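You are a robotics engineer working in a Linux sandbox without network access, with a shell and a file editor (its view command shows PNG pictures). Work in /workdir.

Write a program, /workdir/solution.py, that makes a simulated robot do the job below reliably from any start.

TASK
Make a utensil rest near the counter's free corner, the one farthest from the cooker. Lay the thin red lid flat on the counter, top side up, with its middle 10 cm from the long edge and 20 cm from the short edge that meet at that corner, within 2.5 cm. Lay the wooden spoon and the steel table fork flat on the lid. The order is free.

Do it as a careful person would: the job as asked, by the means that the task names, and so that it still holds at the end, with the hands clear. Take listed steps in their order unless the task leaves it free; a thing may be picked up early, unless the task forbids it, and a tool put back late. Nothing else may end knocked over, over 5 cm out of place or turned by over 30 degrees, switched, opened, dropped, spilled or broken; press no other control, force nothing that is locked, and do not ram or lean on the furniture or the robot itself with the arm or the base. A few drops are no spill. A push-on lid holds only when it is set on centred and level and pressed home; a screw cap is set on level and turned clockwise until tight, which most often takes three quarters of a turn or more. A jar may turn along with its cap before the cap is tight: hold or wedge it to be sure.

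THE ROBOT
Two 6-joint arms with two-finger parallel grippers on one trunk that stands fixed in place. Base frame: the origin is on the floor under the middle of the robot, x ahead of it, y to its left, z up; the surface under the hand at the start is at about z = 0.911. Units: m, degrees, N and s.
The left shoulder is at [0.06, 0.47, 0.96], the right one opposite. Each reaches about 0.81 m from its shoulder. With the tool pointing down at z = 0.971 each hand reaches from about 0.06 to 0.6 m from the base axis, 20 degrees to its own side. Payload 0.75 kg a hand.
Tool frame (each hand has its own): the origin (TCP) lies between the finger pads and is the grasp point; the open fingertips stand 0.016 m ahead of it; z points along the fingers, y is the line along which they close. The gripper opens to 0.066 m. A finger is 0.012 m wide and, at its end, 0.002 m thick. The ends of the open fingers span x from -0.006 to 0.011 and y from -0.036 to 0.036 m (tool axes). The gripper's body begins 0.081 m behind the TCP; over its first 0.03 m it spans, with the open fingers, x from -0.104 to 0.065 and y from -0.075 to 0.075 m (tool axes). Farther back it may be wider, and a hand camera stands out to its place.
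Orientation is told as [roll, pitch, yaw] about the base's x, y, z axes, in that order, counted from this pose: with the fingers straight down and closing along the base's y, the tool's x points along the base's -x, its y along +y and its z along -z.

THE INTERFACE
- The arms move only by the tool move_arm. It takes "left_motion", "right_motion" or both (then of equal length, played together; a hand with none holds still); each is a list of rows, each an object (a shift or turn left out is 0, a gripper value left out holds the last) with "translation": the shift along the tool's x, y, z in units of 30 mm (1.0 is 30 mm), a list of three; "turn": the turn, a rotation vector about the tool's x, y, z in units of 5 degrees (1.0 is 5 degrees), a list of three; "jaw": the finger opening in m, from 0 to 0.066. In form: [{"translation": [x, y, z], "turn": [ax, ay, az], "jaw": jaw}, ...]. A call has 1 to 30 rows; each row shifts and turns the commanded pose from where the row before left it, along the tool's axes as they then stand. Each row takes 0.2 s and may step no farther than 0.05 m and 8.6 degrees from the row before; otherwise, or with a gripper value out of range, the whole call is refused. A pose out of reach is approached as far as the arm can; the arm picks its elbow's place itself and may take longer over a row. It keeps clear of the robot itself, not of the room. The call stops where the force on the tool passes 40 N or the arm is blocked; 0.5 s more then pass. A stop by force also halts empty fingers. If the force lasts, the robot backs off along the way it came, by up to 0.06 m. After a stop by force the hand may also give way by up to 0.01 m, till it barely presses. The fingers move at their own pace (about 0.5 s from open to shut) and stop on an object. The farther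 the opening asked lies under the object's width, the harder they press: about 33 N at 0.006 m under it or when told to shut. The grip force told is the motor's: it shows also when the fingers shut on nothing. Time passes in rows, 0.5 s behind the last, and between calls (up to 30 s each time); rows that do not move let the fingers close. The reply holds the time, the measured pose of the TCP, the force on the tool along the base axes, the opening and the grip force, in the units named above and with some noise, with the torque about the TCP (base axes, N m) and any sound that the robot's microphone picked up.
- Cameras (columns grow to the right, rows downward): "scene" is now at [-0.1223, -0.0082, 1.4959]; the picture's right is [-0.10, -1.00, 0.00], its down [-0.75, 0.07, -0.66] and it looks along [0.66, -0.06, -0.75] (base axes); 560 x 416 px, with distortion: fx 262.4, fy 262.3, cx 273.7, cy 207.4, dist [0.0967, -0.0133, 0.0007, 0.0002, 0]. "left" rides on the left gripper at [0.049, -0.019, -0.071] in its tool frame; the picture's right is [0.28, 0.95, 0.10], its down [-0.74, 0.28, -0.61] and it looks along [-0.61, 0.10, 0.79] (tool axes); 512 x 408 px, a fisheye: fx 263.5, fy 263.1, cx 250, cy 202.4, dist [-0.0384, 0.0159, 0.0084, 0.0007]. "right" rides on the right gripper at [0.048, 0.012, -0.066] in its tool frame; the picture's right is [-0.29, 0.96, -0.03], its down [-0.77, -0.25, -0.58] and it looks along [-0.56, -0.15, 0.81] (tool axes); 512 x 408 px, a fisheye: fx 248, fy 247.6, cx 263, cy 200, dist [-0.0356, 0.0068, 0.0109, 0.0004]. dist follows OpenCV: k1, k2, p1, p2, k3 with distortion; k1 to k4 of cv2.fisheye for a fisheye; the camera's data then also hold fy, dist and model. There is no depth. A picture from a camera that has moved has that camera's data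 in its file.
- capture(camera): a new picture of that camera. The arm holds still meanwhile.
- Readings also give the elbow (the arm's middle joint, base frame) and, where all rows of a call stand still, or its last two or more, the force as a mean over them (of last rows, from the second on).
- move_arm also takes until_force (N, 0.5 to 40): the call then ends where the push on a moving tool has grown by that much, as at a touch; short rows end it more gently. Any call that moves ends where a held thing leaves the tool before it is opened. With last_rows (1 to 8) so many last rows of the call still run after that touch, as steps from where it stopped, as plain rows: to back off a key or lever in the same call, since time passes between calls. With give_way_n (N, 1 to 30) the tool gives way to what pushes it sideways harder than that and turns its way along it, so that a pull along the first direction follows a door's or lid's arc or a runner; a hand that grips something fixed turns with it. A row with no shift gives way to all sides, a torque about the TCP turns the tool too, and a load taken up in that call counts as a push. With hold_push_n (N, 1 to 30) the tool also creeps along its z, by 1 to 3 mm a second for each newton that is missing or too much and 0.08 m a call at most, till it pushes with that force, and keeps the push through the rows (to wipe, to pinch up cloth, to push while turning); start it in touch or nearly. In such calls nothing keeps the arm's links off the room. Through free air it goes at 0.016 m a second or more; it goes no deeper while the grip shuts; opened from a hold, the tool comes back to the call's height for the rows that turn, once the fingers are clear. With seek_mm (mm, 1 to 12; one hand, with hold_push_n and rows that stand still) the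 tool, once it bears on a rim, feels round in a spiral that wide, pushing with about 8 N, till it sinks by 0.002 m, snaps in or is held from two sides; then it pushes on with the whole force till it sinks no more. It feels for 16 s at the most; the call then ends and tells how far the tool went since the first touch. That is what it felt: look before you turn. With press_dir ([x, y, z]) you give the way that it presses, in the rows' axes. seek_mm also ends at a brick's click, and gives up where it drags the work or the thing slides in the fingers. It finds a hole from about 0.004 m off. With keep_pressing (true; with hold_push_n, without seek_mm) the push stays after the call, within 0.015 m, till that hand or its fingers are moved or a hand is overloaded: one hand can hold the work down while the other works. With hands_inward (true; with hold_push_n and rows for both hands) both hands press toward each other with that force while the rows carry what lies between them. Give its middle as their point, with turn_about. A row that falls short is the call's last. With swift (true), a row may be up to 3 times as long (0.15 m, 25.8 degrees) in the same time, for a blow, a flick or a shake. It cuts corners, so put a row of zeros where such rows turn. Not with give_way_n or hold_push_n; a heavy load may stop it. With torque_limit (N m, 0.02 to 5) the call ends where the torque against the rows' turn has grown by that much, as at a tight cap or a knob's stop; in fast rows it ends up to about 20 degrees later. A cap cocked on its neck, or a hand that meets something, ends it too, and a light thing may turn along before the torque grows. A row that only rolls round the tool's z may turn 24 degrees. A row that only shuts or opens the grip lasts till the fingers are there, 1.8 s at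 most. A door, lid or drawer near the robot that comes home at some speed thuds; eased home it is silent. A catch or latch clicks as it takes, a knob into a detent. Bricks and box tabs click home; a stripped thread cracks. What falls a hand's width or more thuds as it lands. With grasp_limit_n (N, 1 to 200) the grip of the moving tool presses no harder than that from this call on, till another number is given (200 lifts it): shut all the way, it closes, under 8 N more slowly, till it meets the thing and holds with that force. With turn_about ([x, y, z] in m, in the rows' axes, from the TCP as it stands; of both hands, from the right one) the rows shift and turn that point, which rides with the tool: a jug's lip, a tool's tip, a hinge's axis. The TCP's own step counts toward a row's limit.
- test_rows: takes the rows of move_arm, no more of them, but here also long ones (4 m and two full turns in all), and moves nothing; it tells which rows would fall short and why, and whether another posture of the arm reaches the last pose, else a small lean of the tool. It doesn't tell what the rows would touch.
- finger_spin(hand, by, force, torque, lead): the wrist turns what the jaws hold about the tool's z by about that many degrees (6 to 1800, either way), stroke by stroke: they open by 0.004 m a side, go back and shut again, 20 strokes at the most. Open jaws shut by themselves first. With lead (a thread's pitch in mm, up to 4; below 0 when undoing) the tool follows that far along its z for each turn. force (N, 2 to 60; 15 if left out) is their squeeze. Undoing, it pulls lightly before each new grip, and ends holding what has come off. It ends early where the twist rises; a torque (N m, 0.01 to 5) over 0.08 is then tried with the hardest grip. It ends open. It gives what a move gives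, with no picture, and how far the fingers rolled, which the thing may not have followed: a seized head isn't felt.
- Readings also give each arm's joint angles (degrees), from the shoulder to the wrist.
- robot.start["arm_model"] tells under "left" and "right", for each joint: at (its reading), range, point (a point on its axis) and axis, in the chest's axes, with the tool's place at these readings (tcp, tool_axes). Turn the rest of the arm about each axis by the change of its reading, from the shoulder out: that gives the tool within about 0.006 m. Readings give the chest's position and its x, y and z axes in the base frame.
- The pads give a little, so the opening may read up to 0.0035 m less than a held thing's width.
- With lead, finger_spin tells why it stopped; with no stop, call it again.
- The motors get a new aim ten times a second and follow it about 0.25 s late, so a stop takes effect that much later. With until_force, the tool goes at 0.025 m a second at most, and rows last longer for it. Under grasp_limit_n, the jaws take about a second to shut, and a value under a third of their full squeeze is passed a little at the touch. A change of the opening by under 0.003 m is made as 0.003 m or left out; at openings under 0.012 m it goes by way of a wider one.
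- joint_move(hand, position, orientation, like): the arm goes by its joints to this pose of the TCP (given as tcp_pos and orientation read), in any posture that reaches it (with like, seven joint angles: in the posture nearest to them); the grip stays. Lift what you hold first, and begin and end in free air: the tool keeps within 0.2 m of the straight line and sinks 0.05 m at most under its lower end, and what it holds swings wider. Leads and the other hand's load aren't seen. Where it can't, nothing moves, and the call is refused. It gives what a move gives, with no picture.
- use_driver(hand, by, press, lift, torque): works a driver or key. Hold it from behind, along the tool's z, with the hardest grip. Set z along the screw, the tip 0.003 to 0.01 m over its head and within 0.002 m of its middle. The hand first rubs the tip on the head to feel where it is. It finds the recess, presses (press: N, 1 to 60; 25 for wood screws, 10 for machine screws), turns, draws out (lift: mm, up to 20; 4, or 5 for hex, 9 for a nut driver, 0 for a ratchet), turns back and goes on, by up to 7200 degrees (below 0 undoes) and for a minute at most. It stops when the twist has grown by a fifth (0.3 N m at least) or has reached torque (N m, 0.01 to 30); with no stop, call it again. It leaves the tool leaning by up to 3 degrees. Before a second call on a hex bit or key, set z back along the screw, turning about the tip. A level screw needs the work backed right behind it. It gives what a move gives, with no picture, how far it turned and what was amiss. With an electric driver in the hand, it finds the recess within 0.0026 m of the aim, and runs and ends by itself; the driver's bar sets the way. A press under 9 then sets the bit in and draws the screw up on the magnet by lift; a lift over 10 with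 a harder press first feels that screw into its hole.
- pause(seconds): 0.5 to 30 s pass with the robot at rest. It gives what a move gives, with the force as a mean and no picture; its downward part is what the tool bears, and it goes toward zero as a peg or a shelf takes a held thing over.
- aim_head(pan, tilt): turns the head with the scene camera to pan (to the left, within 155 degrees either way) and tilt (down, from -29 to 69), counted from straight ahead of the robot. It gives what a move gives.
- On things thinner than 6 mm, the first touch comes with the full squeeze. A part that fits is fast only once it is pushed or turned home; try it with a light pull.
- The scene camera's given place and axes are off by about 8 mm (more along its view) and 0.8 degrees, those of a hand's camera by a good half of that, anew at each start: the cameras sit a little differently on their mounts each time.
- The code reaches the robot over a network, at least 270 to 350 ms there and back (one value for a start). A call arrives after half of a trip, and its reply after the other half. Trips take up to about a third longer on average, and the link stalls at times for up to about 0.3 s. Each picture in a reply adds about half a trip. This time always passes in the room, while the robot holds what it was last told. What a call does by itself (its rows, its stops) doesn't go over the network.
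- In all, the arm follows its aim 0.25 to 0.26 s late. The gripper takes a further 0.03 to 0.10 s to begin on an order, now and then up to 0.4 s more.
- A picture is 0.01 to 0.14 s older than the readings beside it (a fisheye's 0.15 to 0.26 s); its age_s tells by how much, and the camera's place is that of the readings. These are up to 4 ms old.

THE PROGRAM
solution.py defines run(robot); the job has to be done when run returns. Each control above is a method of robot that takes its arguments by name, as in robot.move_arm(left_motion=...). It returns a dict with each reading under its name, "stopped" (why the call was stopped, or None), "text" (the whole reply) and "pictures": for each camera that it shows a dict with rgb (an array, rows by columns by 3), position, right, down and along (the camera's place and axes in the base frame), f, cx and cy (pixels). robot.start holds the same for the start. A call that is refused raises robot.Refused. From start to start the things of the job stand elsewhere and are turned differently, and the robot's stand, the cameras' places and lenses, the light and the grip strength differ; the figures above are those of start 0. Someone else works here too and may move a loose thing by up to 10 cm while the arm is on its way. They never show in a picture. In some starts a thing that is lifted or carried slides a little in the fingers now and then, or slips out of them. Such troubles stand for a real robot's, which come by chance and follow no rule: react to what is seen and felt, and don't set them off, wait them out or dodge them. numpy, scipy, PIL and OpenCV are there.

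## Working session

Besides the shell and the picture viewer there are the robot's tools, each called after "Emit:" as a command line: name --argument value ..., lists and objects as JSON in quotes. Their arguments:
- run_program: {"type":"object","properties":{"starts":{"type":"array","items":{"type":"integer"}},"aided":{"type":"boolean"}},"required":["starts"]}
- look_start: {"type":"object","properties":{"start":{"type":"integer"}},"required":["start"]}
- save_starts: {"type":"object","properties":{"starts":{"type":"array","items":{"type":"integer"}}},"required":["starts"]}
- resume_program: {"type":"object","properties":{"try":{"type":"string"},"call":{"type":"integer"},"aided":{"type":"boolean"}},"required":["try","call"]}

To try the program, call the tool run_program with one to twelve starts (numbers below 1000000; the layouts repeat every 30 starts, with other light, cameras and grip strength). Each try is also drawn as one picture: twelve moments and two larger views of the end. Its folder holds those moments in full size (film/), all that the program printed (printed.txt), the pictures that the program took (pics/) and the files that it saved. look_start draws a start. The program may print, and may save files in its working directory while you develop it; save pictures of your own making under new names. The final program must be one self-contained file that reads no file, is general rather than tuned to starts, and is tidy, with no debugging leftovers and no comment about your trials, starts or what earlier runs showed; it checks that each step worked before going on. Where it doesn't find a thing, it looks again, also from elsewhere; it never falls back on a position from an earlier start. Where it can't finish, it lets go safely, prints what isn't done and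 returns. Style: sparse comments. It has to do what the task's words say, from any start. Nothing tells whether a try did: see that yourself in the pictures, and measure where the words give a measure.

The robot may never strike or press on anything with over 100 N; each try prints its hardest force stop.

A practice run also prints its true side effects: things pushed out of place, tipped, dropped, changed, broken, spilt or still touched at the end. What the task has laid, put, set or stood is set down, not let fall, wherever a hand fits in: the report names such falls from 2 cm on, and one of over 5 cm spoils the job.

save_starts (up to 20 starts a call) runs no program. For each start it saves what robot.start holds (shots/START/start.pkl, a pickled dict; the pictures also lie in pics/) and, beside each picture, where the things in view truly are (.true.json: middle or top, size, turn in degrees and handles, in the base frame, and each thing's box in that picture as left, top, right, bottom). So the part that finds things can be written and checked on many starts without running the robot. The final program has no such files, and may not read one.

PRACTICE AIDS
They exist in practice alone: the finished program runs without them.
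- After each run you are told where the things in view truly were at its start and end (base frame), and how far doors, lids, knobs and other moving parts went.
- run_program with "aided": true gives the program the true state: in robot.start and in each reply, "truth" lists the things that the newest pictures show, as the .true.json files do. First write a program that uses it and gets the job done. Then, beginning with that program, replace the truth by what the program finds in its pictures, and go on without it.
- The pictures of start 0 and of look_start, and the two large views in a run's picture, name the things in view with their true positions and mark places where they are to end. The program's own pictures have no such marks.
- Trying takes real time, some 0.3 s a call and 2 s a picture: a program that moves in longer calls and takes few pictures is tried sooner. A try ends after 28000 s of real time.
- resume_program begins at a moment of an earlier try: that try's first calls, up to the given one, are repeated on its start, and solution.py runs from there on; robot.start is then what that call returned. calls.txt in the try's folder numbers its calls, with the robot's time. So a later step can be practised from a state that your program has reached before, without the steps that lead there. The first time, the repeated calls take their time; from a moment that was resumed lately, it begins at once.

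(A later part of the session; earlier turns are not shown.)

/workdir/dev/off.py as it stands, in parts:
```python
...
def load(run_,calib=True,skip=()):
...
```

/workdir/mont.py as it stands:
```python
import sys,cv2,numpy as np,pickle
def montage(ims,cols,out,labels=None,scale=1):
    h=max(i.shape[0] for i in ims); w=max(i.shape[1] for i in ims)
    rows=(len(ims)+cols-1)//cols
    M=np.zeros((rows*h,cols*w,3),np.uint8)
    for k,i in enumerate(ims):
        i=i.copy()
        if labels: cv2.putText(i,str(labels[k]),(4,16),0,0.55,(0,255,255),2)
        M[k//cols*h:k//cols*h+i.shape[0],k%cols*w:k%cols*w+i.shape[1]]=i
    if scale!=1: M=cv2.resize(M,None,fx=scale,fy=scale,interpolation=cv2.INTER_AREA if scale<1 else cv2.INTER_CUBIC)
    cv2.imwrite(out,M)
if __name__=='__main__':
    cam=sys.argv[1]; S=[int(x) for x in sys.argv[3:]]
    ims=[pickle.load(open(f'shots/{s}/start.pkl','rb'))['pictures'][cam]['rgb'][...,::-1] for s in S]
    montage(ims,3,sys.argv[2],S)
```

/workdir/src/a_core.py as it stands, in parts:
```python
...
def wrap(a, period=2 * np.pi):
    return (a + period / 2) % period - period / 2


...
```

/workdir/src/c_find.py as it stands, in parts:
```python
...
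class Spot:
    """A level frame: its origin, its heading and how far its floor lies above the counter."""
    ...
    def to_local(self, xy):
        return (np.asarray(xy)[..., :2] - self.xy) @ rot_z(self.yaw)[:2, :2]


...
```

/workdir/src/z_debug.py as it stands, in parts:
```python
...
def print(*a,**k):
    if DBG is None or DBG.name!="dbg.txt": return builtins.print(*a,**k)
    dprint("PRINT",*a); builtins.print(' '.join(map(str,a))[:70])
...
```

```bash
cd /workdir && cat src/d_plan.py src/e_job.py
```

```text
# ---------------------------------------------------------------- planning

LID_FLOOR = 0.023
LID_TOP = 0.027
FINGERS = np.array([(x, side * y, z) for side in (-1, 1) for x, y, z in
                    [(0, 0.018, TIP), (0, 0.024, -0.01), (-0.012, 0.034, -0.04), (0.012, 0.034, -0.04)]])
BODY = np.array([(x, y, -0.081) for x in (-0.104, -0.06, -0.02, 0.02, 0.065) for y in np.linspace(-0.075, 0.075, 5)]
                + [(0.05, y, -0.055) for y in (-0.02, 0.02)])
HAND = np.r_[FINGERS, BODY]


class Terrain:
    """Heights above the counter."""
    GRID = Grid([0.1, -1.25], [1.1, 1.25], 0.005)

    def __init__(self, heights=None):
        self.heights = np.zeros(self.GRID.shape, np.float32) if heights is None else heights

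    @classmethod
    def from_scene(cls, finder, corner, without):
        """As high as things can be that stand on the counter and fill the cluttered pixels."""
        low, tall = (mask.astype(np.float32) for mask in finder.clutter(without))
        terrain, standing = cls(), on_counter(corner, cls.GRID.points(0), 0.06)
        for z in np.arange(0, 0.18, 0.01):
            standing &= finder.view.flatten(low if z < 0.055 else tall, cls.GRID, finder.counter + z) > 0.3
            terrain.heights[standing] = z + 0.012
        return terrain.widened(0.01)

    @classmethod
    def footprint(cls, shape, spot):
        mask = np.zeros(cls.GRID.shape, np.uint8)
        outline = spot.to_world(shape.outline * spot.size)
        return cv2.fillPoly(mask, [np.round(cls.GRID.index(outline)[:, ::-1]).astype(np.int32)], 1) > 0

    def plus(self, things):
        heights = self.heights
        for shape, spot in things:
            along = spot.to_local(self.GRID.points(0))[..., 0]
            top = spot.lift + 0.004 + np.interp(along, shape.rows[:, 0], shape.rows[:, 2])
            heights = np.maximum(heights, self.footprint(shape, spot) * top)
        return Terrain(heights.astype(np.float32))

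    def widened(self, margin):
        size = 2 * round(margin / self.GRID.cell) + 1
        return Terrain(cv2.dilate(self.heights, cv2.getStructuringElement(cv2.MORPH_ELLIPSE, (size, size))))

    def at(self, points):
        index = np.clip(np.round(self.GRID.index(points)).astype(int), 0, np.array(self.GRID.shape) - 1)
        return self.heights[index[..., 0], index[..., 1]]


class Grasps:
    """The ways to hold a thing: tool poses in its frame, and what each costs."""

    def __init__(self, holds, floor, jaw, rolls):
        self.floor, self.jaw = floor, jaw
        found = []
        for (x, y, yaw, cost), flip, pitch, roll in itertools.product(holds, (0, np.pi), range(-42, 43, 6), rolls):
            R = rot_z(yaw + flip) @ rot_x(np.radians(roll)) @ rot_y(np.radians(pitch)) @ DOWNWARD
            p = np.array([x, y, 0.0]) - 0.008 * R[:, 2]
            p[2] += floor - lowest_tip(p, R, jaw)
            if (p + BODY @ R.T)[:, 2].min() > floor + 0.016:
                found.append((p, R, cost + (pitch / 30) ** 2 + (roll / 10) ** 2, roll == 0))
        self.points, self.turns, self.costs, self.level = (np.array(column) for column in zip(*found))

    def pose(self, spot, counter, which=slice(None)):
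        heading = rot_z(spot.yaw)
        return self.points[which] @ heading.T + [*spot.xy, counter + spot.lift], heading @ self.turns[which]

    def spot(self, p, R, counter, which):
        """Where the thing is when the tool that holds it has this pose."""
        heading = R @ self.turns[which].T
        origin = p - heading @ self.points[which]
        return Spot(origin, np.arctan2(heading[1, 0], heading[0, 0]), origin[2] - counter)


GRASPS = {
    LID: Grasps([(x, y, 0, (x / 0.045) ** 2) for x in (-0.04, -0.02, 0, 0.02, 0.04) for y in (-0.044, 0.044)]
                + [(x, 0, np.pi / 2, 1.2) for x in (-0.078, 0.078)], LID_FLOOR, 0.05, [0]),
    SPOON: Grasps([(s, 0, 0, ((s - 0.02) / 0.08) ** 2) for s in np.arange(-0.12, 0.05, 0.02)],
                  0.0, 0.032, range(-21, 22, 7)),
    FORK: Grasps([(s, 0, 0, ((s + 0.01) / 0.05) ** 2) for s in np.arange(-0.06, 0.01, 0.015)],
                 0.0, 0.03, range(-21, 22, 7)),
}

Move = collections.namedtuple('Move', 'cost shape arm grasp target')


class Planner:
    """Chooses arm, grasp and stopover for bringing one thing to one of its targets."""
    STOPOVER = 2.5

    def __init__(self, shape, terrain, counter, corner):
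        self.shape, self.grasps, self.counter, self.corner = shape, GRASPS[shape], counter, corner
        self.terrain = terrain

    def reach_costs(self, arm, spot):
        """For each grasp: how hard it is for the arm to hold the thing at the spot."""
        p, R = self.grasps.pose(spot, self.counter)
        slack = np.minimum(arm.slack(p, R), arm.slack(p + 0.012 * UP, R))
        costs = np.where(slack > 2, 1.5 * ramp(slack, 16, 2) ** 2, np.inf)
        fit = slack > 2
        hand = p[fit, None] + HAND @ R[fit].transpose(0, 2, 1)
        room = hand[..., 2] - self.counter - self.terrain.at(hand) - np.where(HAND[:, 2] > -0.05, -0.006, 0.02)
        costs[fit] += 5 * ramp(-room.min(1), 0, 0.015)
        return costs

    def spins(self, arm, spot):
        q = arm.inverse(*self.grasps.pose(spot, self.counter))
        return q[:, 0] - q[:, 5]

    def options(self, arms, spot):
        return {arm: (self.reach_costs(arm, spot), self.spins(arm, spot)) for arm in arms}

    def link(self, first, second, target, final):
        """The cheapest move between two sets of options."""
        best = Move(np.inf, self.shape, None, None, target)
        for arm in (arm for arm in first if arm in second):
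            (here, spin), (there, end_spin) = first[arm], second[arm]
            costs = self.grasps.costs + here + there + 0.08 * (end_spin - spin) ** 2
            if final:
                costs = np.where(self.grasps.level, costs + abs(wrap(target.yaw - self.corner.yaw, np.pi)), np.inf)
            if costs.min() < best.cost:
                best = Move(costs.min(), self.shape, arm, costs.argmin(), target)
        return best

    def direct(self, arms, spot, targets):
        start = self.options(arms, spot)
        return min((self.link(start, self.options(arms, target), target, True) for target in targets),
                   key=lambda move: move.cost, default=Move(np.inf, self.shape, None, None, None))

    def free_spots(self, taken, size):
        taken = taken.widened(0.02)
        outline = self.shape.outline * size
        points = np.r_[outline, outline[::4] / 2]
        yaws = np.radians(np.arange(0, 360, 30))
        for along, inward, yaw in itertools.product(np.arange(0.1, 0.9, 0.04), np.arange(0.07, 0.34, 0.035), yaws):
            spot = Spot(self.corner.to_world([along, inward]), self.corner.yaw + yaw, 0.0, size)
            covered = spot.to_world(points)
            if on_counter(self.corner, covered, 0.02).all() and not taken.at(covered).any():
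                yield spot

    def indirect(self, arms, spot, all_arms, targets, taken):
        """The first of the two moves that make the cheapest way over a free place on the counter."""
        start = self.options(arms, spot)
        ends = [self.options(all_arms, target) for target in targets]
        able = [[arm for arm in arms if np.isfinite(start[arm][0]).any()],
                [arm for arm in all_arms if any(np.isfinite(end[arm][0]).any() for end in ends)]]
        best = Move(np.inf, self.shape, None, None, None)
        if not all(able):
            return best

        def stretch(stop):
            return max(min(abs(np.linalg.norm(stop.xy - arm.shoulder[:2]) - 0.42) for arm in some) for some in able)

        for stop in sorted(self.free_spots(taken, spot.size), key=stretch)[:200]:
            middle = self.options(all_arms, stop)
            first = self.link(start, middle, stop, False)
            cost = first.cost + self.STOPOVER + np.linalg.norm(stop.xy - spot.xy)
            if cost < best.cost:
                cost += min(self.link(middle, end, target, True).cost for end, target in zip(ends, targets))
                if cost < best.cost:
                    best = first._replace(cost=cost)
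        return best


# ---------------------------------------------------------------- the job

ON_LID = 0.025
GOAL = (0.2, 0.1)
SURE = {LID: 0.37, SPOON: 0.5, FORK: 0.33}
HOVER = 0.04
SLOTS = {FORK: (-0.008, 0.011), SPOON: (0.012, 0.021)}
RESTS = {FORK: ((-0.08, 0.032), (0.045, 0.018)), SPOON: ((-0.09, 0.033), (0.06, 0.033))}
THINGS = (LID, FORK, SPOON)


def overlap(first, second, margin):
    """Whether two (shape, spot) come closer to each other than the margin."""
    (shape, spot), (other, other_spot) = first, second
    x, y = spot.to_local(other_spot.to_world(other.outline * other_spot.size)).T
    width = np.interp(x, shape.rows[:, 0], shape.rows[:, 1])
    return ((abs(x) < shape.rows[-1, 0] + margin) & (abs(y) < width + margin)).any()


class Job:
    def __init__(self, robot):
        self.robot = robot
        self.arms = [Arm(robot, side) for side in ('left', 'right')]
        self.calibration = Calibration(self.arms)
        self.pan = robot.start['head pan, tilt'][0]
        self.spots, self.in_scene, self.done = {}, {}, set()
        self.scene = self.corner = self.rough_corner = None
        self.clutter = Terrain()

    @property
    def counter(self):
        return self.calibration.counter

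    def terrain(self, *without):
        return self.clutter.plus(thing for thing in self.spots.items() if thing[0] not in without)

    # ------------------------------------------------------------ moving

    def travel(self, arm, p, R, load=None, jaw=None):
        """Go to a pose, or as close above it as is clear. A load is carried low."""
        arm.anchor()
        arm.trim = np.zeros(6)
        start = arm.wanted_pose()
        points, room = HAND, np.full(len(HAND), 0.006 if load else 0.02)
        if load:
            shape, grasp = load
            underside = shape.outline * [1, 1, 0]
            points = np.r_[points, (underside - GRASPS[shape].points[grasp]) @ GRASPS[shape].turns[grasp]]
            room = np.r_[room, np.full(len(underside), 0.014)]
        terrain = self.terrain(load and load[0]).widened(0.01 if load else 0.02)
        poses = arm.path(start, (p, R), 0.025 if load else 0.04)
        places = np.array([p + points @ R.T for p, R in poses])
        rise = np.maximum((terrain.at(places) + self.counter + room - places[..., 2]).max(1), 0)
        steps = abs(np.subtract.outer(*[np.arange(len(poses))] * 2))
        rise = (rise - 0.012 * np.maximum(steps - 1, 0)).max(1)
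        lift = [(start[0] + z * UP, start[1]) for z in np.arange(rise[0], 0, -0.012)[::-1]]
        arm.trace(lift + [(p + z * UP, R) for (p, R), z in zip(poses, rise)], jaw, rest=1)

    def take_turn(self, arm, near):
        """Clear the other arm away and see that this one is calibrated."""
        for other in self.arms:
            if other is not arm:
                other.park()
        if arm.parked:
            heading = arm.to_polar(np.append(near, 0), DOWNWARD)[0]
            self.travel(arm, *arm.from_polar([heading, 0.36, 1.12, 0, 0, 0]))
        if self.calibration.support(arm) < 3:
            self.calibrate(arm, near)

    def calibrate(self, arm, near):
        xy = Terrain.GRID.points(0)[..., :2]
        bare = on_counter(self.corner, xy) * (1 - 25 * self.terrain().heights)
        merit = blur(bare, 16) - 0.5 * np.linalg.norm(xy - near, axis=2)
        merit -= 5 * np.maximum(np.linalg.norm(xy - arm.shoulder[:2], axis=2) - 0.5, 0)
        target = xy.reshape(-1, 2)[merit.argmax()]
        heading, radius = arm.to_polar(np.append(target, 0), DOWNWARD)[:2]
        for n, (out, rise, lean, spin) in enumerate([(0, 0, 0, -80), (0, 0, 0, 0), (0.08, 0, 20, 80), (0, 0.02, 0, 45),
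                                                     (0.06, 0.02, 20, -40), (0.04, 0.04, 10, 10)]):
            if n >= 3 and self.calibration.support(arm) >= 3:
                break
            self.travel(arm, *arm.from_polar([heading, min(radius, 0.47) + out, 1.05 + rise, 0,
                                              -np.radians(lean), np.radians(spin)]), jaw=WIDE)
            self.snap(arm, learn=True)

    # ------------------------------------------------------------ looking

    def snap(self, arm, learn=False):
        view = View(self.robot.capture(camera=arm.side)['pictures'][arm.side], arm)
        if learn:
            self.calibration.add_view(view)
        finder = Finder(view, self.counter)
        if not arm.holding():
            arm.finger_masks.append(finder.hidden)
            finder.hidden = np.mean(arm.finger_masks, axis=0) > 0.7
        return finder

    def look(self, arm, xy, axis, distance=0.25):
        self.take_turn(arm, xy)
        terrain = self.terrain().widened(0.03)
        for p, R in arm.viewpoints(np.append(xy, self.counter), axis, distance):
            hand = p + HAND @ R.T
            if (hand[:, 2] - self.counter - terrain.at(hand)).min() > 0.02:
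                self.travel(arm, p, R, jaw=WIDE)
                return self.snap(arm, learn=True)
        if distance > 0.4:
            raise Trouble(f'the {arm.side} hand cannot look there')
        return self.look(arm, xy, axis, distance + 0.06)

    def nearest_arm(self, xy):
        return min(self.arms, key=lambda arm: np.linalg.norm(arm.shoulder[:2] - xy) + 0.05 * arm.parked)

    def seen_on_lid(self, spot, view):
        eye = view.pose()[0]
        xy = spot.xy + (eye[:2] - spot.xy) * (ON_LID - spot.lift) / (eye[2] - self.counter - spot.lift)
        return (abs(self.spots[LID].to_local(xy)) < [0.09, 0.05]).all()

    def sight(self, finder, shape, centre, half, sure=None):
        """Note where the thing lies if the view shows it near the centre."""
        found = finder.find(shape, centre, half)
        if shape is not LID and LID in self.spots and np.linalg.norm(self.spots[LID].xy - centre) < np.max(half) + 0.1:
            found = [spot for spot in found + finder.find(shape, centre, half, ON_LID)
                     if self.seen_on_lid(spot, finder.view) == bool(spot.lift)]
        found = [spot for spot in found if spot.score > (sure or SURE[shape]) and on_counter(self.corner, spot.xy, -0.02)]
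        if found:
            self.spots[shape] = max(found, key=lambda spot: spot.score)
        return bool(found)

    def locate(self, arm, shape):
        """Measure the thing with the hand camera, and whatever else of the job lies in view."""
        spot = self.spots[shape]
        for twist, distance in ((0, 0.25), (0.9, 0.3)):
            finder = self.look(arm, spot.xy, spot.yaw + twist, distance)
            for other, known in list(self.spots.items()):
                if other is not shape and other not in self.done:
                    now = finder.track(other, known, 0.035)
                    self.spots[other] = now if now.score > 0.5 else known
            if self.sight(finder, shape, spot.xy, 0.14):
                return
        del self.spots[shape]
        self.scene = None
        raise Trouble(f'the {shape.name} is not where it was')

    def survey(self):
        """Take in the whole counter with the scene camera."""
        for arm in self.arms:
            arm.park()
        for turned in (0, 25, -25, 50):
            self.robot.aim_head(pan=self.pan + turned, tilt=46)
            self.scene = Finder(View(self.robot.capture(camera='scene')['pictures']['scene']), self.counter)
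            self.rough_corner = self.scene.find_corner(Spot([0.33, 0.2], -np.pi / 2), (0.95, 0.15), 14)
            if self.rough_corner.score > 0.3:
                break
        self.corner = self.corner or self.rough_corner
        for shape in (LID, SPOON):
            if shape not in self.spots:
                self.sight(self.scene, shape, self.corner.to_world([0.45, 0.26]), (0.28, 0.46), 0.55)
        self.in_scene = {}
        self.map_clutter()

    def map_clutter(self):
        for shape, spot in self.spots.items():
            if shape not in self.in_scene:
                self.in_scene[shape] = self.scene.track(shape, spot, 0.04)
        self.clutter = Terrain.from_scene(self.scene, self.rough_corner, self.in_scene.items())

    def search(self, shape):
        """Look with the hands wherever the scene picture suggests, then all over the counter."""
        def promise(spot):
            far = np.linalg.norm(spot.xy - self.nearest_arm(spot.xy).shoulder[:2])
            taken = any(overlap((shape, spot), thing, 0.005) for thing in self.in_scene.items())
            tall = self.clutter.at(spot.to_world(shape.outline)).max() > 0.08
            return spot.score - 2 * max(far - 0.72, 0) - 0.4 * (taken + tall + self.scene.runs_on(shape, spot))

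        if not self.scene:
            self.survey()
        if shape in self.spots:
            return
        guesses = self.scene.find(shape, self.corner.to_world([0.45, 0.26]), (0.28, 0.46), count=12)
        places = []
        for guess in sorted(guesses, key=promise, reverse=True):
            if on_counter(self.corner, guess.xy, 0.03) and all(np.linalg.norm(guess.xy - p.xy) > 0.08 for p in places):
                places.append(guess)
        sweep = [Spot(self.corner.to_world([along, inward]), self.corner.yaw)
                 for along in (0.13, 0.35, 0.57, 0.79) for inward in (0.37, 0.14)]
        for place in places[:3] + sweep:
            try:
                finder = self.look(self.nearest_arm(place.xy), place.xy, place.yaw)
            except Trouble:
                continue
            if self.sight(finder, shape, place.xy, 0.16):
                self.map_clutter()
                return
        self.scene = None
        raise Trouble(f'the {shape.name} was not found')

    def inspect(self, arm):
        """Measure the corner and what lies near it in one picture, and note what is as it should be."""
        self.done = set()
        for along, half in ((0.14, 0.07), (0.09, 0.11)):
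            finder = self.look(arm, self.corner.to_world([along, 0.08]), self.corner.yaw, 0.3)
            corner = finder.find_corner(self.corner, (half, half), 6)
            if corner.score > 0.3:
                break
        else:
            raise Trouble("the counter's corner is not clear to see")
        self.corner, corner.arm = corner, arm
        goal = corner.to_world(GOAL)
        for shape in THINGS:
            if shape in self.spots and np.linalg.norm(self.spots[shape].xy - goal) < 0.1:
                if self.sight(finder, shape, goal, 0.12) and self.in_place(shape):
                    self.done.add(shape)

    def in_place(self, shape):
        spot = self.spots[shape]
        if shape is LID:
            return np.linalg.norm(self.corner.to_local(spot.xy) - GOAL) < 0.014
        if LID not in self.done:
            return False
        lid = self.spots[LID]
        shift = -spot.to_local(lid.xy)[0] - SLOTS[shape][0]
        rests = all(abs(lid.to_local(spot.to_world([along, 0]))[1]) < most for along, most in RESTS[shape])
        crossed = any(overlap((shape, spot), (other, self.spots[other]), -0.004) for other in self.done - {LID})
        return spot.lift > 0 and abs(shift) < 0.025 and rests and not crossed

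    # ------------------------------------------------------------ choosing

    def targets(self, shape):
        goal = self.corner.to_world(GOAL)
        if shape is LID:
            return [Spot(goal, self.corner.yaw + np.radians(twist)) for twist in (-20, 0, 20, 160, 180, 200)]
        lid = self.spots[LID] if LID in self.done else Spot(goal, self.corner.yaw)
        frames = [Spot(lid.xy, lid.yaw + half_turn) for half_turn in (0, np.pi)]
        return [Spot(frame.to_world(np.multiply(SLOTS[shape], [1, side])), frame.yaw, ON_LID, self.spots[shape].size)
                for frame in frames for side in (-1, 1)]

    def plan(self, shape, arms, ignoring=(), keep_free=()):
        """The next move on the thing's cheapest way to its place, or out of the lid's way."""
        spot = self.spots[shape]
        others = [thing for thing in self.spots.items() if thing[0] not in (shape, *ignoring)]
        terrain = self.clutter.plus(others)
        planner = Planner(shape, terrain, self.counter, self.corner)
        if shape is LID:
            targets = [t for t in self.targets(LID) if not any(overlap((LID, t), other, 0.015) for other in others)]
        else:
            targets = [t for t in self.targets(shape) if keep_free
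                       or not any(overlap((shape, t), other, 0.0) for other in others if other[1].lift)]
        move = planner.direct(arms, spot, [] if keep_free else targets)
        if move.cost > planner.STOPOVER + 1:
            taken = terrain.plus((LID, place) for place in [*self.targets(LID), *keep_free])
            move = min(move, planner.indirect(arms, spot, self.arms, targets, taken), key=lambda move: move.cost)
        return move

    def next_move(self, shape, arms):
        """Like plan, but first clears away what lies on the lid or bars its way. Gives each thing's arms."""
        move = self.plan(shape, arms[shape])
        if shape is LID:
            needed = [self.spots[LID]]
            if move.cost > 9:
                unhindered = self.plan(LID, arms[LID], ignoring=THINGS)
                if unhindered.cost < move.cost - 4:
                    needed += [unhindered.target, self.targets(LID)[0]]
            for other in (SPOON, FORK):
                if other in self.spots and any(overlap((LID, place), (other, self.spots[other]), 0.02 * (n > 0))
                                               for n, place in enumerate(needed)):
                    move = self.plan(other, arms[other], keep_free=needed)
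                    break
        if move.cost == np.inf:
            raise Trouble(f'no way was found to move the {move.shape.name}')
        return move

    # ------------------------------------------------------------ handling

    def pick(self, arm, shape, grasp):
        grasps = GRASPS[shape]
        spot = self.spots[shape]
        p, R = grasps.pose(spot, self.counter, grasp)
        self.travel(arm, p + HOVER * UP, R, jaw=WIDE)
        spot = self.snap(arm).track(shape, spot, 0.02)
        if spot.score < 0.3:
            raise Trouble(f'the {shape.name} has moved')
        self.spots[shape] = spot
        p, R = grasps.pose(spot, self.counter, grasp)
        arm.move(p + 0.02 * UP, R, 0.015, jaw=grasps.jaw)
        arm.settle()
        arm.move(p + 0.003 * UP, R, 0.015)
        arm.press([{}] * 10)
        if abs(arm.pose()[0][2] - p[2]) < 0.004 and not grasps.floor + spot.lift:
            self.calibration.add_touch(arm)
        if not grasps.level[grasp]:
            arm.grip(0.016, 2)
            arm.press([{}] * 6)
        if shape is LID:
            arm.press([{'jaw': 0.0}] + [{}] * 3, 3)
        else:
            arm.grip(0.0)
        if not arm.holding():
            raise Trouble(f'the fingers missed the {shape.name}')
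        arm.lift(0.018)

    def place(self, arm, shape, grasp, target):
        p, R = GRASPS[shape].pose(target, self.counter, grasp)
        self.travel(arm, p + 0.016 * UP, R, load=(shape, grasp))
        if target.lift:
            p = p + self.lid_shift(arm, shape, grasp)
        arm.move(p + 0.012 * UP, R, 0.01)
        arm.settle()
        arm.move(p, R, 0.005)
        arm.settle(0.003, 1)
        self.spots[shape] = target

    def lid_shift(self, arm, shape, grasp):
        """How far to the side the lid lies of where it should, as seen past the thing in the fingers."""
        finder, lid = self.snap(arm), self.spots[LID]
        finder.hidden |= finder.silhouettes([(shape, GRASPS[shape].spot(*arm.pose(), self.counter, grasp))], 0.003)
        now = finder.track(LID, lid, 0.02)
        if now.score < NEUTRAL - 0.01:
            raise Trouble('the lid has moved')
        across = lid.to_local(now.xy)[1] if now.score > 0.3 else 0.0
        return rot_z(lid.yaw) @ [0, across, 0]

    def let_go(self, arm):
        arm.grip(min(arm.gap() + 0.016, WIDE))
        p, R = arm.wanted_pose()
        arm.move(p + 0.03 * UP - 0.03 * R[:, 2], R, 0.02)

    def transfer(self, move):
        _, shape, arm, grasp, target = move
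        self.scene = None
        try:
            self.pick(arm, shape, grasp)
            self.place(arm, shape, grasp, target)
        except Trouble:
            self.corner.arm = None
            if not (arm.holding() and self.attempt(self.place, arm, shape, grasp, self.spots[shape])):
                if arm.holding():
                    self.attempt(arm.press, [{}] * 20)
                if arm.gap() < 0.02:
                    self.spots[shape].xy = GRASPS[shape].spot(*arm.pose(), self.counter, grasp).xy
            raise
        finally:
            self.let_go(arm)

    def at_goal(self, spot):
        return np.linalg.norm(self.corner.to_local(spot.xy) - GOAL) < 0.06

    def advance(self, shape):
        """Take the thing one move nearer to its place."""
        arms = dict.fromkeys(THINGS, self.arms)
        if shape not in self.spots:
            self.search(shape)
        while shape not in self.done and (shape is LID or LID in self.done):
            move = self.next_move(shape, arms)
            if self.at_goal(move.target) and self.corner.arm is not move.arm:
                self.inspect(move.arm)
                arms[move.shape] = (move.arm,)
            elif arms[move.shape] != [move.arm]:
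                self.locate(move.arm, move.shape)
                arms[move.shape] = [move.arm]
            else:
                self.transfer(move)
                if self.at_goal(move.target):
                    self.inspect(move.arm)
                return

    def work(self):
        tries = dict.fromkeys(THINGS, 0)
        for shape in (LID, SPOON, FORK):
            self.attempt(self.search, shape)
        while True:
            waiting = [shape for shape in THINGS if shape not in self.done and tries[shape] < 9]
            if not waiting or LID not in self.done and LID not in waiting:
                return
            tries[waiting[0]] += 1
            self.attempt(self.advance, waiting[0])

    def attempt(self, step, *arguments):
        try:
            step(*arguments)
        except (Trouble, self.robot.Refused) as trouble:
            print(trouble)
            return False
        return True


def run(robot):
    job = Job(robot)
    job.work()
    for arm in job.arms:
        job.attempt(arm.park)
    left = [shape.name for shape in THINGS if shape not in job.done]
    print('Not in place: ' + ', '.join(left) if left else 'The spoon and the fork lie on the lid near the corner.')
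```

```bash
cd /workdir && cat src/z_debug.py && cat dev/e13.py && cat dev/a10.py && cat dev/t9.py && cat dev/ed.py && ls dev
```

```text
import pickle, time, traceback
LOG=[]
import builtins
DBG=None
def dprint(*a,**k): builtins.print(*a,**k,file=DBG)
NAMES={'lid':'lid','spoon':'wooden spoon','fork':'fork'}
class Spy:
    def __init__(s,r): s.r=r; s.start=r.start; s.Refused=r.Refused; s.truth={}; LOG.append(('start',{},r.start)); s.see(r.start); s.t=0
    def see(s,r):
        for t in r.get('truth') or []: s.truth[t['name']]=t
    def __getattr__(s,n):
        def f(**k):
            try: r=getattr(s.r,n)(**k)
            except s.Refused as e: dprint('REFUSED',n,e); raise
            LOG.append((n,k,r)); s.see(r); s.t=r.get('clock',s.t)
            if n=='capture' and JOB: k['cal']=JOB[0].calibration.values()
            if r.get('stopped'): dprint(f'[{len(LOG)-1}] STOPPED',r['stopped'])
            for l in r['text'].split('\n'):
                if 'sound' in l.lower() or 'heard' in l.lower(): dprint(f'[{len(LOG)-1}] SOUND',l[:200])
            return r
        return f
def show(a,tag,target=None):
    p,R=a.pose(); pa,Ra=target or a.wanted_pose(); r=a.reply; h=a.side
    dprint(f"[{len(LOG)-1}] {tag} t={r['clock']:.0f} {h}",np.round(p,4),'err',np.round((p-pa)*1000,1),np.round(np.degrees(rotation_vector(R@Ra.T)),1),'F',r[h+'_force'],'gap',r[h+'_finger_gap'],'slack',round(float(a.slack(p,R))))
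def showcal(c):
    x=c.values(); g=np.linalg.norm(c.misfits(x),axis=1)
    for n,a in enumerate(c.arms):
        if any(v.arm is a for v in c.views): dprint('  cal',a.side,np.round(np.degrees(a.offsets),1),np.round(a.mount_error[:3]*1000,1),np.round(np.degrees(a.mount_error[3:]),1),end='')
    dprint(' z',round(c.counter,4),'pairs',len(c.pairs),'n',len(g),'med',np.round(np.median(g),2) if len(g) else '','in',np.round((g<2).mean(),2) if len(g) else '')
def sp(s): return 'None' if s is None else f'({s.xy[0]:.3f},{s.xy[1]:.3f},{np.degrees(wrap(s.yaw)):.0f}° l{s.lift} s{s.score:.2f})'
def terr(shape,spot):
    t=JOB[0].robot.truth.get(NAMES[shape.name])
    if not t: return ''
    ts=Spot(t['centre'],np.radians(t['yaw'])); d=ts.to_local(spot.xy)*1000
    return f"err {np.round(d)} {np.degrees(wrap(spot.yaw-ts.yaw,np.pi if shape is LID else 2*np.pi)):.0f}° tilt {t['tilt']} z {t['foot_top_z']}"
JOB=[]
def hook(cls,name):
    def deco(f):
        old=getattr(cls,name); setattr(cls,name,lambda s,*a,**k: f(old,s,*a,**k))
    return deco
def install():
    @hook(Job,'__init__')
    def _(old,s,r): old(s,r); JOB[:]=[s]
    def note(s,kind,shape,f,half):
        i=max(n for n,l in enumerate(LOG) if l[0]=='capture' and any(p is s.view.lens for p in l[2]['pictures'].values()))
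        if f[0].seen<0.1: return
        LOG[i][1].setdefault('finds',[]).append((shape.name,kind,half,f[0].lift,None,[(x.xy,x.yaw,x.size,x.score) for x in f[:3]],JOB[0].calibration.values()))
        dprint(f'    [{i}] {kind}',shape.name,'half',half,sp(f[0]),f'seen {f[0].seen:.2f} size {f[0].size:.2f} next',[round(float(x.score),2) for x in f[1:3]],terr(shape,f[0]))
    @hook(Finder,'find')
    def _(old,s,shape,centre,half,*a,**k): f=old(s,shape,centre,half,*a,**k); note(s,'find',shape,f,half); return f
    @hook(Finder,'track')
    def _(old,s,shape,known,half): f=old(s,shape,known,half); note(s,'track',shape,[f],half); return f
    @hook(Finder,'find_corner')
    def _(old,s,*a): c=old(s,*a); dprint('    corner',sp(c)); return c
    for name in('survey','search','locate','inspect','calibrate','pick','place','let_go','advance'):
        @hook(Job,name)
        def _(old,s,*a,name=name,**k):
            dprint(f'[{len(LOG)-1}] ==',name,*[getattr(x,'name',None) or getattr(x,'side','') for x in a])
            try: return old(s,*a,**k)
            except Trouble as t: dprint('  TROUBLE in',name,t); raise
            finally:
                if name in('calibrate','pick'): showcal(s.calibration)
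                if name=='inspect':
                    dprint('  done',[x.name for x in s.done],'lid at',np.round(s.corner.to_local(s.spots[LID].xy),4) if LID in s.spots else None,
                           *[f"{u.name} {np.round(s.spots[LID].to_local(s.spots[u].xy)*1000)} {np.degrees(wrap(s.spots[u].yaw-s.spots[LID].yaw)):.0f}°" for u in(FORK,SPOON) if u in s.spots and s.spots[u].lift and LID in s.spots])
    @hook(Job,'plan')
    def _(old,s,shape,*a,**k):
        t=time.process_time(); m=old(s,shape,*a,**k); g=GRASPS[shape]
        dprint('  plan',shape.name,list(k),f'cost {m.cost:.2f}',m.arm and m.arm.side,m.arm and (np.round(g.points[m.grasp][:2],3).tolist(),np.round(g.turns[m.grasp][:,2],2).tolist()),'->',sp(m.target),'GOAL' if m.arm and s.at_goal(m.target) else '',f'{time.process_time()-t:.1f}s'); return m
    for name in('trace','settle','grip','press','anchor'):
        @hook(Arm,name)
        def _(old,s,*a,name=name,**k):
            n=len(LOG); w=s.wanted_pose()
            try: return old(s,*a,**k)
            finally:
                if len(LOG)>n: show(s,'  '+name,w if name=='press' else None)
real_run=run
def print(*a,**k):
    if DBG is None or DBG.name!="dbg.txt": return builtins.print(*a,**k)
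    dprint("PRINT",*a); builtins.print(' '.join(map(str,a))[:70])
def run(robot):
    global DBG
    DBG=open('dbg.txt','w'); install(); spy=Spy(robot)
    try: globals().get('main',real_run)(spy); print('calls',len(LOG),'t',round(spy.t))
    except Exception as e: dprint(traceback.format_exc()); print('CRASH',repr(e))
    finally: DBG.close(); pickle.dump(LOG,open('log.pkl','wb'))

def main(robot):
    job=Job(robot)
    for s in (LID,SPOON,FORK): job.attempt(job.search,s)
    for _ in range(5):
        if LID not in job.done: job.attempt(job.advance,LID)
    for _ in range(4):
        if FORK not in job.done: job.attempt(job.advance,FORK)
    rng=np.random.default_rng(int(abs(robot.start['left_tcp_pos'][0])*1e4)); arm=job.nearest_arm(job.spots[LID].xy); G=GRASPS[FORK]
    T=lambda n='fork': robot.truth[n]
    out=[]; held=False
    job.inspect(arm)
    for trial in range(40):
        try:
            if not held:
                job.locate(arm,FORK); job.inspect(arm)
                pl=Planner(FORK,Terrain(),job.counter,job.corner)
                g=np.where(G.level,G.costs+pl.reach_costs(arm,job.spots[FORK]),np.inf).argmin()
                job.pick(arm,FORK,g); held=True; arm.anchor()
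            lid=job.spots[LID]; fr=Spot(lid.xy,lid.yaw+np.pi*(abs(wrap(job.spots[FORK].yaw-lid.yaw))>1.6))
            def pose(al,ac,yaw,up): return G.pose(Spot(fr.to_world([al,ac]),fr.yaw+np.radians(yaw),ON_LID+up),job.counter,g)
            al,ac,yaw=rng.uniform(-0.025,0.025),rng.uniform(0.012,0.029)*rng.choice([-1,1]),rng.uniform(-4,4)
            arm.move(*pose(al,ac,yaw,0.014),0.01,rest=1); l=T('lid'); ez=T()['centre'][2]-l['centre'][2]-0.0175-0.014
            arm.move(*pose(al,ac,yaw,-ez),0.005); before=T(); gap=arm.gap()
            arm.send([{'jaw':gap+0.001},{},{},{'jaw':gap+0.0045},{},{},{'jaw':gap+0.016},{},{},{}]); after=T(); l=T('lid')
            arm.grip(0.0); again=T()
            out.append(dict(cmd=(al,ac,yaw,0,0),before=before,after=after,lid=l,again=again,gap=arm.gap()))
            if not arm.holding(): raise Trouble('missed')
            if ez<-0.003 or ez>0.005 or again['tilt']>12: raise Trouble('shifted')
            p,R=arm.wanted_pose(); arm.move(p+0.016*UP,R,0.01)
        except Trouble as t:
            dprint('TR',t); held=False; job.let_go(arm)
        pickle.dump(out,open('trials.pkl','wb'))
exec(open('/workdir/dev/off.py').read())
for f in sorted(glob.glob(f'/workdir/runs/{sys.argv[1]}_*/trials.pkl')):
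    print(f)
    for o in pickle.load(open(f,'rb')):
        l,s=o['lid'],o['after']; y=np.radians(l['yaw']); fl=abs(wrap(y-np.radians(s['yaw'])))>1.6
        print(np.round(Spot(l['centre'],y+np.pi*fl).to_local(s['centre'])*1000),int(fl),'roll %.0f own %.0f'%o['cmd'][3:],'tilt',o['before']['tilt'],'->',s['tilt'],'regrip',o['again']['tilt'],o['gap'],'dz',round(1000*(o['before']['centre'][2]-l['centre'][2])),round(1000*(s['centre'][2]-l['centre'][2])),s['foot_top_z'])
exec(open('/workdir/dev/off.py').read())
# offline: plan the whole job from the truth and the scene picture
import sys as _s; DBG=_s.stdout
for n,arms,cal,V,T in dataset([int(a) for a in sys.argv[1:]]):
    class R_: start=arms[0].robot.start
    job=Job(R_); job.arms=arms; job.calibration=cal
    v=[v for v in V if v.cam=='scene'][1]; job.scene=Finder(v,cal.counter)
    job.rough_corner=job.scene.find_corner(Spot([0.33,0.2],-np.pi/2),(0.95,0.15),14)
    k,y,z=true_corner(T); job.corner=Spot(k,y)
    for s in THINGS: t=T[NAMES[s.name]]; job.spots[s]=Spot(t['centre'],np.radians(t['yaw']))
    job.map_clutter(); out=[]; t0=time.time()
    for shape in THINGS:
        for _ in range(5):
            try: m=job.next_move(shape,dict.fromkeys(THINGS,arms))
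            except Trouble as e: out.append('!!'+str(e)); break
            g=GRASPS[m.shape]; zt=g.turns[m.grasp][:,2]
            out.append(f"{m.shape.name}:{m.arm.side[0]}{'' if job.at_goal(m.target) else '~'} {m.cost:.1f} [{g.points[m.grasp][0]*1000:.0f} {np.degrees(np.arccos(-zt[2])):.0f}°{'' if g.level[m.grasp] else 'R'}]")
            job.spots[m.shape]=m.target
            if m.shape is shape and job.at_goal(m.target): job.done.add(shape); break
    print(n,n%30,' | '.join(out),f'{time.time()-t0:.0f}s',flush=True)
def edit(path,*pairs):
    path='/workdir/src/'+path; s=open(path).read()
    for a,b in zip(pairs[::2],pairs[1::2]):
        assert s.count(a)==1,(s.count(a),a)
        s=s.replace(a,b)
    open(path,'w').write(s)
def swap(path,first,after,new):
    path='/workdir/src/'+path; s=open(path).read(); i=s.index(first); j=s.index(after,i+1) if after else len(s)
    open(path,'w').write(s[:i]+new+s[j:])
a10.py
a11.py
a12.py
a13.py
a_core_old.py
an1.py
ba.py
ba2.py
ba_009_start0.pkl
ba_009_start11.pkl
ba_009_start8.pkl
cache.pkl
camlib.py
e1.py
e10.py
e11.py
e12.py
e13.py
e2.py
e3.py
e4.py
e5.py
e6.py
e7.py
e8.py
e9.py
e_job_old.py
ed.py
f1.py
f2.py
f3.py
f4.py
f5.py
fitm.py
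fr.npy
fr.pkl
fr.py
g1.py
g2.py
g3.py
g4.py
g5.py
g6.py
g7.py
lag.pkl
lib0.py
lib1.py
mk.py
off.py
poses.pkl
r2.py
reach.py
t1.py
t10.py
t2.py
t3.py
t4.py
t5.py
t6.py
t7.py
t8.py
t9.py
t_cal.py
tr.py
truths.pkl
v1.py
v2.py
v3.py
v4.py
```

Emit:
run_program --starts '[74,79]' --aided true

```text
start 74: the program ran to its end; ended at 642 s after 297 calls; force stops 0; side effects: none; picture: runs/022_start74/film.png
truly, at the start (base frame, m): lid middle [0.378, 0.073, 0.93], turned -91.0 degrees; laminate counter top [0.647, -0.14, 0.911], turned -95.0 degrees; wooden spoon middle [0.513, 0.134, 0.919], turned 93.0 degrees; fork middle [0.655, 0.347, 0.922], turned -3.0 degrees; pepper mill head middle [0.498, -0.258, 1.054], turned to 0.0 degrees (shut 0.0, open 360.0); pepper mill middle [0.498, -0.258, 0.971], turned -84.0 degrees; salt shaker middle [0.588, -0.354, 0.955], turned -127.0 degrees; peeled avocado half middle [0.673, -0.568, 0.931]
truly, at the end (base frame, m): lid middle [0.412, 0.475, 0.93], turned -104.0 degrees; laminate counter top [0.647, -0.14, 0.911], turned -95.0 degrees; wooden spoon middle [0.513, 0.134, 0.919], turned 93.0 degrees; fork middle [0.393, 0.478, 0.947], turned 67.0 degrees
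truly, parts that move: pepper mill head turns from 0 (shut) to 360 (open) degrees: 0 at the start, 0 to 0 on the way, 0 at the end; citrus press lever turns from 143 (shut) to 0 (open) degrees: -0 at the start, -0 to -0 on the way, -0 at the end
the left arm stopped: stopped in row 7 (left hand): the held thing lef
CRASH KeyError(<<run_path>.Shape object at 0x7f30d307d310>)

start 79: the program ran to its end; ended at 625 s after 286 calls; force stops 0; side effects: none; picture: runs/022_start79/film.png
truly, at the start (base frame, m): lid middle [0.371, -0.705, 0.934], turned -37.0 degrees; laminate counter top [0.662, -0.921, 0.915], turned -88.0 degrees; wooden spoon middle [0.583, -0.523, 0.923], turned -138.0 degrees; fork middle [0.616, -0.281, 0.927], turned -10.0 degrees
truly, at the end (base frame, m): lid middle [0.341, -0.357, 0.934], turned -143.0 degrees; laminate counter top [0.662, -0.921, 0.915], turned -88.0 degrees; wooden spoon middle [0.583, -0.523, 0.923], turned -138.0 degrees; fork middle [0.323, -0.329, 0.95], turned -131.0 degrees
truly, parts that move: pepper mill head turns from 0 (shut) to 360 (open) degrees: 0 at the start, 0 to 0 on the way, 0 at the end; cutlery cupboard drawer slides from 0 (shut) to 380 (open) mm: 59.6 at the start, 59.6 to 59.6 on the way, 59.6 at the end
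the right arm stopped: stopped in row 7 (right hand): the held thing l
CRASH KeyError(<<run_path>.Shape object at 0x7f9946781310>)
```

```bash
cd /workdir && cat > dev/a14.py <<'E'
exec(open('/workdir/dev/off.py').read())
rows=[]
for f in sorted(glob.glob(f'/workdir/runs/{sys.argv[1]}_*/trials.pkl')):
    for o in pickle.load(open(f,'rb')):
        l,s=o['lid'],o['after']; y=np.radians(l['yaw']); fl=abs(wrap(y-np.radians(s['yaw'])))>1.6
        F=Spot(l['centre'],y+np.pi*fl)
        b=F.to_local(o['before']['centre'])*1000; a=F.to_local(s['centre'])*1000
        dy=np.degrees(wrap(np.radians(s['yaw'])-F.yaw)); sg=np.sign(b[1])
        rows.append((abs(b[1]),f"{f[-14:-11]} before {b[0]:4.0f} {b[1]*sg:3.0f} after {a[0]:4.0f} {a[1]*sg:3.0f} dyaw {dy*sg:3.0f} tilt {o['before']['tilt']} -> {s['tilt']} dz {1000*(o['before']['centre'][2]-l['centre'][2]):.0f} {1000*(s['centre'][2]-l['centre'][2]):.0f}"))
for r in sorted(rows): print(r[1])
E
python3 dev/a14.py 022; tail -30 runs/022_start74/dbg.txt | cut -c1-200; tail -30 runs/022_start79/dbg.txt | cut -c1-200
```

```text
t74 before  -14   4 after  -13   8 dyaw   5 tilt 1 -> 2 dz 19 17
t79 before  -33   5 after  -35   6 dyaw -22 tilt 5 -> 0 dz 21 16
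t74 before   -9   7 after   -9   9 dyaw  -1 tilt 3 -> 2 dz 18 17
t74 before  -16   7 after  -16   7 dyaw   4 tilt 6 -> 2 dz 18 17
t79 before   -4   7 after   -4   7 dyaw   3 tilt 5 -> 2 dz 18 17
t74 before   -4   9 after   -4   8 dyaw   2 tilt 2 -> 2 dz 18 17
t79 before   13   9 after   13   9 dyaw   1 tilt 1 -> 0 dz 19 19
t74 before  -19  11 after  -19  11 dyaw   1 tilt 1 -> 1 dz 18 17
t79 before  -27  12 after  -27  12 dyaw   6 tilt 11 -> 1 dz 18 16
t74 before  -14  12 after  -14  11 dyaw  -2 tilt 1 -> 2 dz 18 17
t74 before  -26  12 after  -27   9 dyaw   3 tilt 1 -> 1 dz 19 16
t79 before   -2  13 after   -1  11 dyaw   3 tilt 1 -> 6 dz 19 18
t74 before   -7  13 after   -7  13 dyaw   1 tilt 1 -> 2 dz 18 17
t79 before    0  15 after    0  15 dyaw   7 tilt 5 -> 7 dz 19 19
t74 before    5  15 after    3  16 dyaw   3 tilt 0 -> 9 dz 19 18
t74 before   -2  15 after   -2  15 dyaw  -2 tilt 3 -> 2 dz 19 17
t74 before  -26  18 after  -26  18 dyaw   1 tilt 1 -> 1 dz 19 17
t74 before   15  18 after   16  15 dyaw   6 tilt 1 -> 1 dz 19 19
t79 before  -11  20 after  -11  20 dyaw   4 tilt 0 -> 6 dz 19 18
t79 before    1  20 after    0  19 dyaw   2 tilt 1 -> 7 dz 20 19
t79 before  -10  20 after  -10  20 dyaw  -5 tilt 4 -> 1 dz 18 17
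t74 before   19  20 after   19  20 dyaw   2 tilt 0 -> 2 dz 19 18
t74 before   -5  21 after   -5  17 dyaw  -1 tilt 3 -> 2 dz 20 17
t74 before  -34  21 after  -36  22 dyaw  -1 tilt 4 -> 1 dz 19 16
t74 before   -9  21 after  -10  21 dyaw  -1 tilt 3 -> 2 dz 18 17
t74 before   13  22 after   13  19 dyaw  -3 tilt 0 -> 3 dz 19 19
t79 before   -2  22 after   -2  21 dyaw  -1 tilt 7 -> 10 dz 19 18
t74 before    1  22 after   -0  20 dyaw  -3 tilt 5 -> 5 dz 20 18
t74 before  -29  22 after  -30  29 dyaw  -6 tilt 9 -> 0 dz 19 16
t74 before   -1  22 after   -1  21 dyaw  -3 tilt 2 -> 7 dz 20 18
t74 before   21  23 after   22  25 dyaw   0 tilt 1 -> 0 dz 19 19
t74 before   -6  23 after   -7  23 dyaw  -3 tilt 1 -> 4 dz 20 17
t79 before  -16  23 after  -16  24 dyaw  -2 tilt 2 -> 2 dz 21 17
t74 before   12  24 after   12  27 dyaw   1 tilt 1 -> 0 dz 20 19
t74 before  -28  24 after  -30  24 dyaw   0 tilt 6 -> 1 dz 21 16
t74 before  -21  24 after  -21  24 dyaw  -0 tilt 3 -> 1 dz 18 17
t74 before   14  24 after   14  25 dyaw   2 tilt 1 -> 3 dz 19 18
t79 before  -22  27 after  -23  26 dyaw  -4 tilt 6 -> 1 dz 20 16
t79 before  -14  27 after  -16  29 dyaw  -6 tilt 11 -> 1 dz 19 16
t74 before    6  29 after    4  28 dyaw  -5 tilt 1 -> 13 dz 19 19
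t79 before  -18  30 after  -18  30 dyaw  -6 tilt 11 -> 9 dz 19 17
t79 before   15  31 after   15  31 dyaw   2 tilt 0 -> 5 dz 19 19
t79 before  -26  33 after  -26  33 dyaw  -6 tilt 6 -> 10 dz 18 17
t79 before    5  35 after    4  32 dyaw -11 tilt 12 -> 10 dz 20 18
t79 before  -20  35 after  -20  34 dyaw  -7 tilt 0 -> 9 dz 18 16
t79 before  -28  46 after  -28  72 dyaw   6 tilt 10 -> 0 dz 18 -7
    [293] find fork half 0.14 (0.321,0.307,106° l0.025 s0.10) seen 0.40 size 0.90 next [0.08, 0.08] err [-185.   -1.] 39° tilt 90 z [0.931, 0.962]
[294]   trace t=637 left [0.4177 0.4614 1.1322] err [-0.2  1.7 -0.5] [ 0.1  0.3 -0.1] F [2.5, 1.0, -8.0] gap 0.066 slack 19
    [295] track spoon half 0.035 (0.511,0.137,92° l0.0 s0.26) seen 0.13 size 1.00 next [] err [3. 2.] -1° tilt 0 z [0.911, 0.927]
    [295] find fork half 0.14 (0.330,0.583,81° l0.0 s0.12) seen 1.00 size 0.88 next [0.11, 0.11] err [72. 99.] 14° tilt 90 z [0.931, 0.962]
    [295] find fork half 0.14 (0.338,0.604,82° l0.025 s0.11) seen 0.92 size 0.88 next [0.1, 0.07] err [ 95. 100.] 15° tilt 90 z [0.931, 0.962]
  TROUBLE in locate the fork is not where it was
TR the fork is not where it was
[295] == let_go left
[296]   grip t=640 left [0.4178 0.4614 1.132 ] err [-0.2  1.7 -0.4] [ 0.   0.3 -0.1] F [2.0, 0.3, -7.3] gap 0.066 slack 19
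[297]   trace t=642 left [0.418  0.4612 1.1923] err [ 0.   1.5 -0.2] [ 0.  -0.1 -0. ] F [-15.7, 1.3, -15.6] gap 0.066 slack 6
[297] == locate left fork
Traceback (most recent call last):
  File "solution.py", line 1371, in run
    try: globals().get('main',real_run)(spy); print('calls',len(LOG),'t',round(spy.t))
         ~~~~~~~~~~~~~~~~~~~~~~~~~~~~~~^^^^^
  File "solution.py", line 1389, in main
    job.locate(arm,FORK); job.inspect(arm)
    ~~~~~~~~~~^^^^^^^^^^
  File "solution.py", line 1326, in <lambda>
    old=getattr(cls,name); setattr(cls,name,lambda s,*a,**k: f(old,s,*a,**k))
                                                             ~^^^^^^^^^^^^^^
  File "solution.py", line 1346, in _
    try: return old(s,*a,**k)
                ~~~^^^^^^^^^^
  File "solution.py", line 1024, in locate
    spot = self.spots[shape]
           ~~~~~~~~~~^^^^^^^
KeyError: <<run_path>.Shape object at 0x7f30d307d310>

PRINT CRASH KeyError(<<run_path>.Shape object at 0x7f30d307d310>)
[283]   trace t=620 right [ 0.3094 -0.3549  1.1389] err [-0.3  0.7  1. ] [ 0.  -0.4 -0.3] F [-9.4, -3.0, -10.0] gap 0.0655 slack 19
    [284] track lid half 0.035 (0.342,-0.355,36° l0.0 s0.76) seen 1.00 size 1.01 next [] err [-2. -0.] -1° tilt 0 z [0.925, 0.942]
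    [284] track spoon half 0.035 (0.583,-0.520,-139° l0.0 s0.41) seen 0.64 size 1.01 next [] err [-2. -2.] -1° tilt 0 z [0.915, 0.931]
    [284] find fork half 0.14 (0.263,-0.481,89° l0.0 s0.14) seen 1.00 size 0.88 next [0.12, 0.12] err [154.  54.] -140° tilt 95 z [0.932, 0.969]
    [284] find fork half 0.14 (0.262,-0.476,89° l0.025 s0.13) seen 1.00 size 0.88 next [0.11, 0.11] err [151.  51.] -140° tilt 95 z [0.932, 0.969]
  TROUBLE in locate the fork is not where it was
TR the fork is not where it was
[284] == let_go right
[285]   grip t=623 right [ 0.3094 -0.355   1.1391] err [-0.3  0.7  1. ] [ 0.  -0.4 -0.3] F [-9.3, -2.3, -10.5] gap 0.0655 slack 19
[286]   trace t=625 right [ 0.3095 -0.3566  1.1988] err [-0.2 -0.9  0.7] [ 0.  -0.5 -0.2] F [-9.7, -4.9, -12.0] gap 0.0655 slack 7
[286] == locate right fork
Traceback (most recent call last):
  File "solution.py", line 1371, in run
    try: globals().get('main',real_run)(spy); print('calls',len(LOG),'t',round(spy.t))
         ~~~~~~~~~~~~~~~~~~~~~~~~~~~~~~^^^^^
  File "solution.py", line 1389, in main
    job.locate(arm,FORK); job.inspect(arm)
    ~~~~~~~~~~^^^^^^^^^^
  File "solution.py", line 1326, in <lambda>
    old=getattr(cls,name); setattr(cls,name,lambda s,*a,**k: f(old,s,*a,**k))
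                                                             ~^^^^^^^^^^^^^^
  File "solution.py", line 1346, in _
    try: return old(s,*a,**k)
                ~~~^^^^^^^^^^
  File "solution.py", line 1024, in locate
    spot = self.spots[shape]
           ~~~~~~~~~~^^^^^^^
KeyError: <<run_path>.Shape object at 0x7f9946781310>

PRINT CRASH KeyError(<<run_path>.Shape object at 0x7f9946781310>)
```

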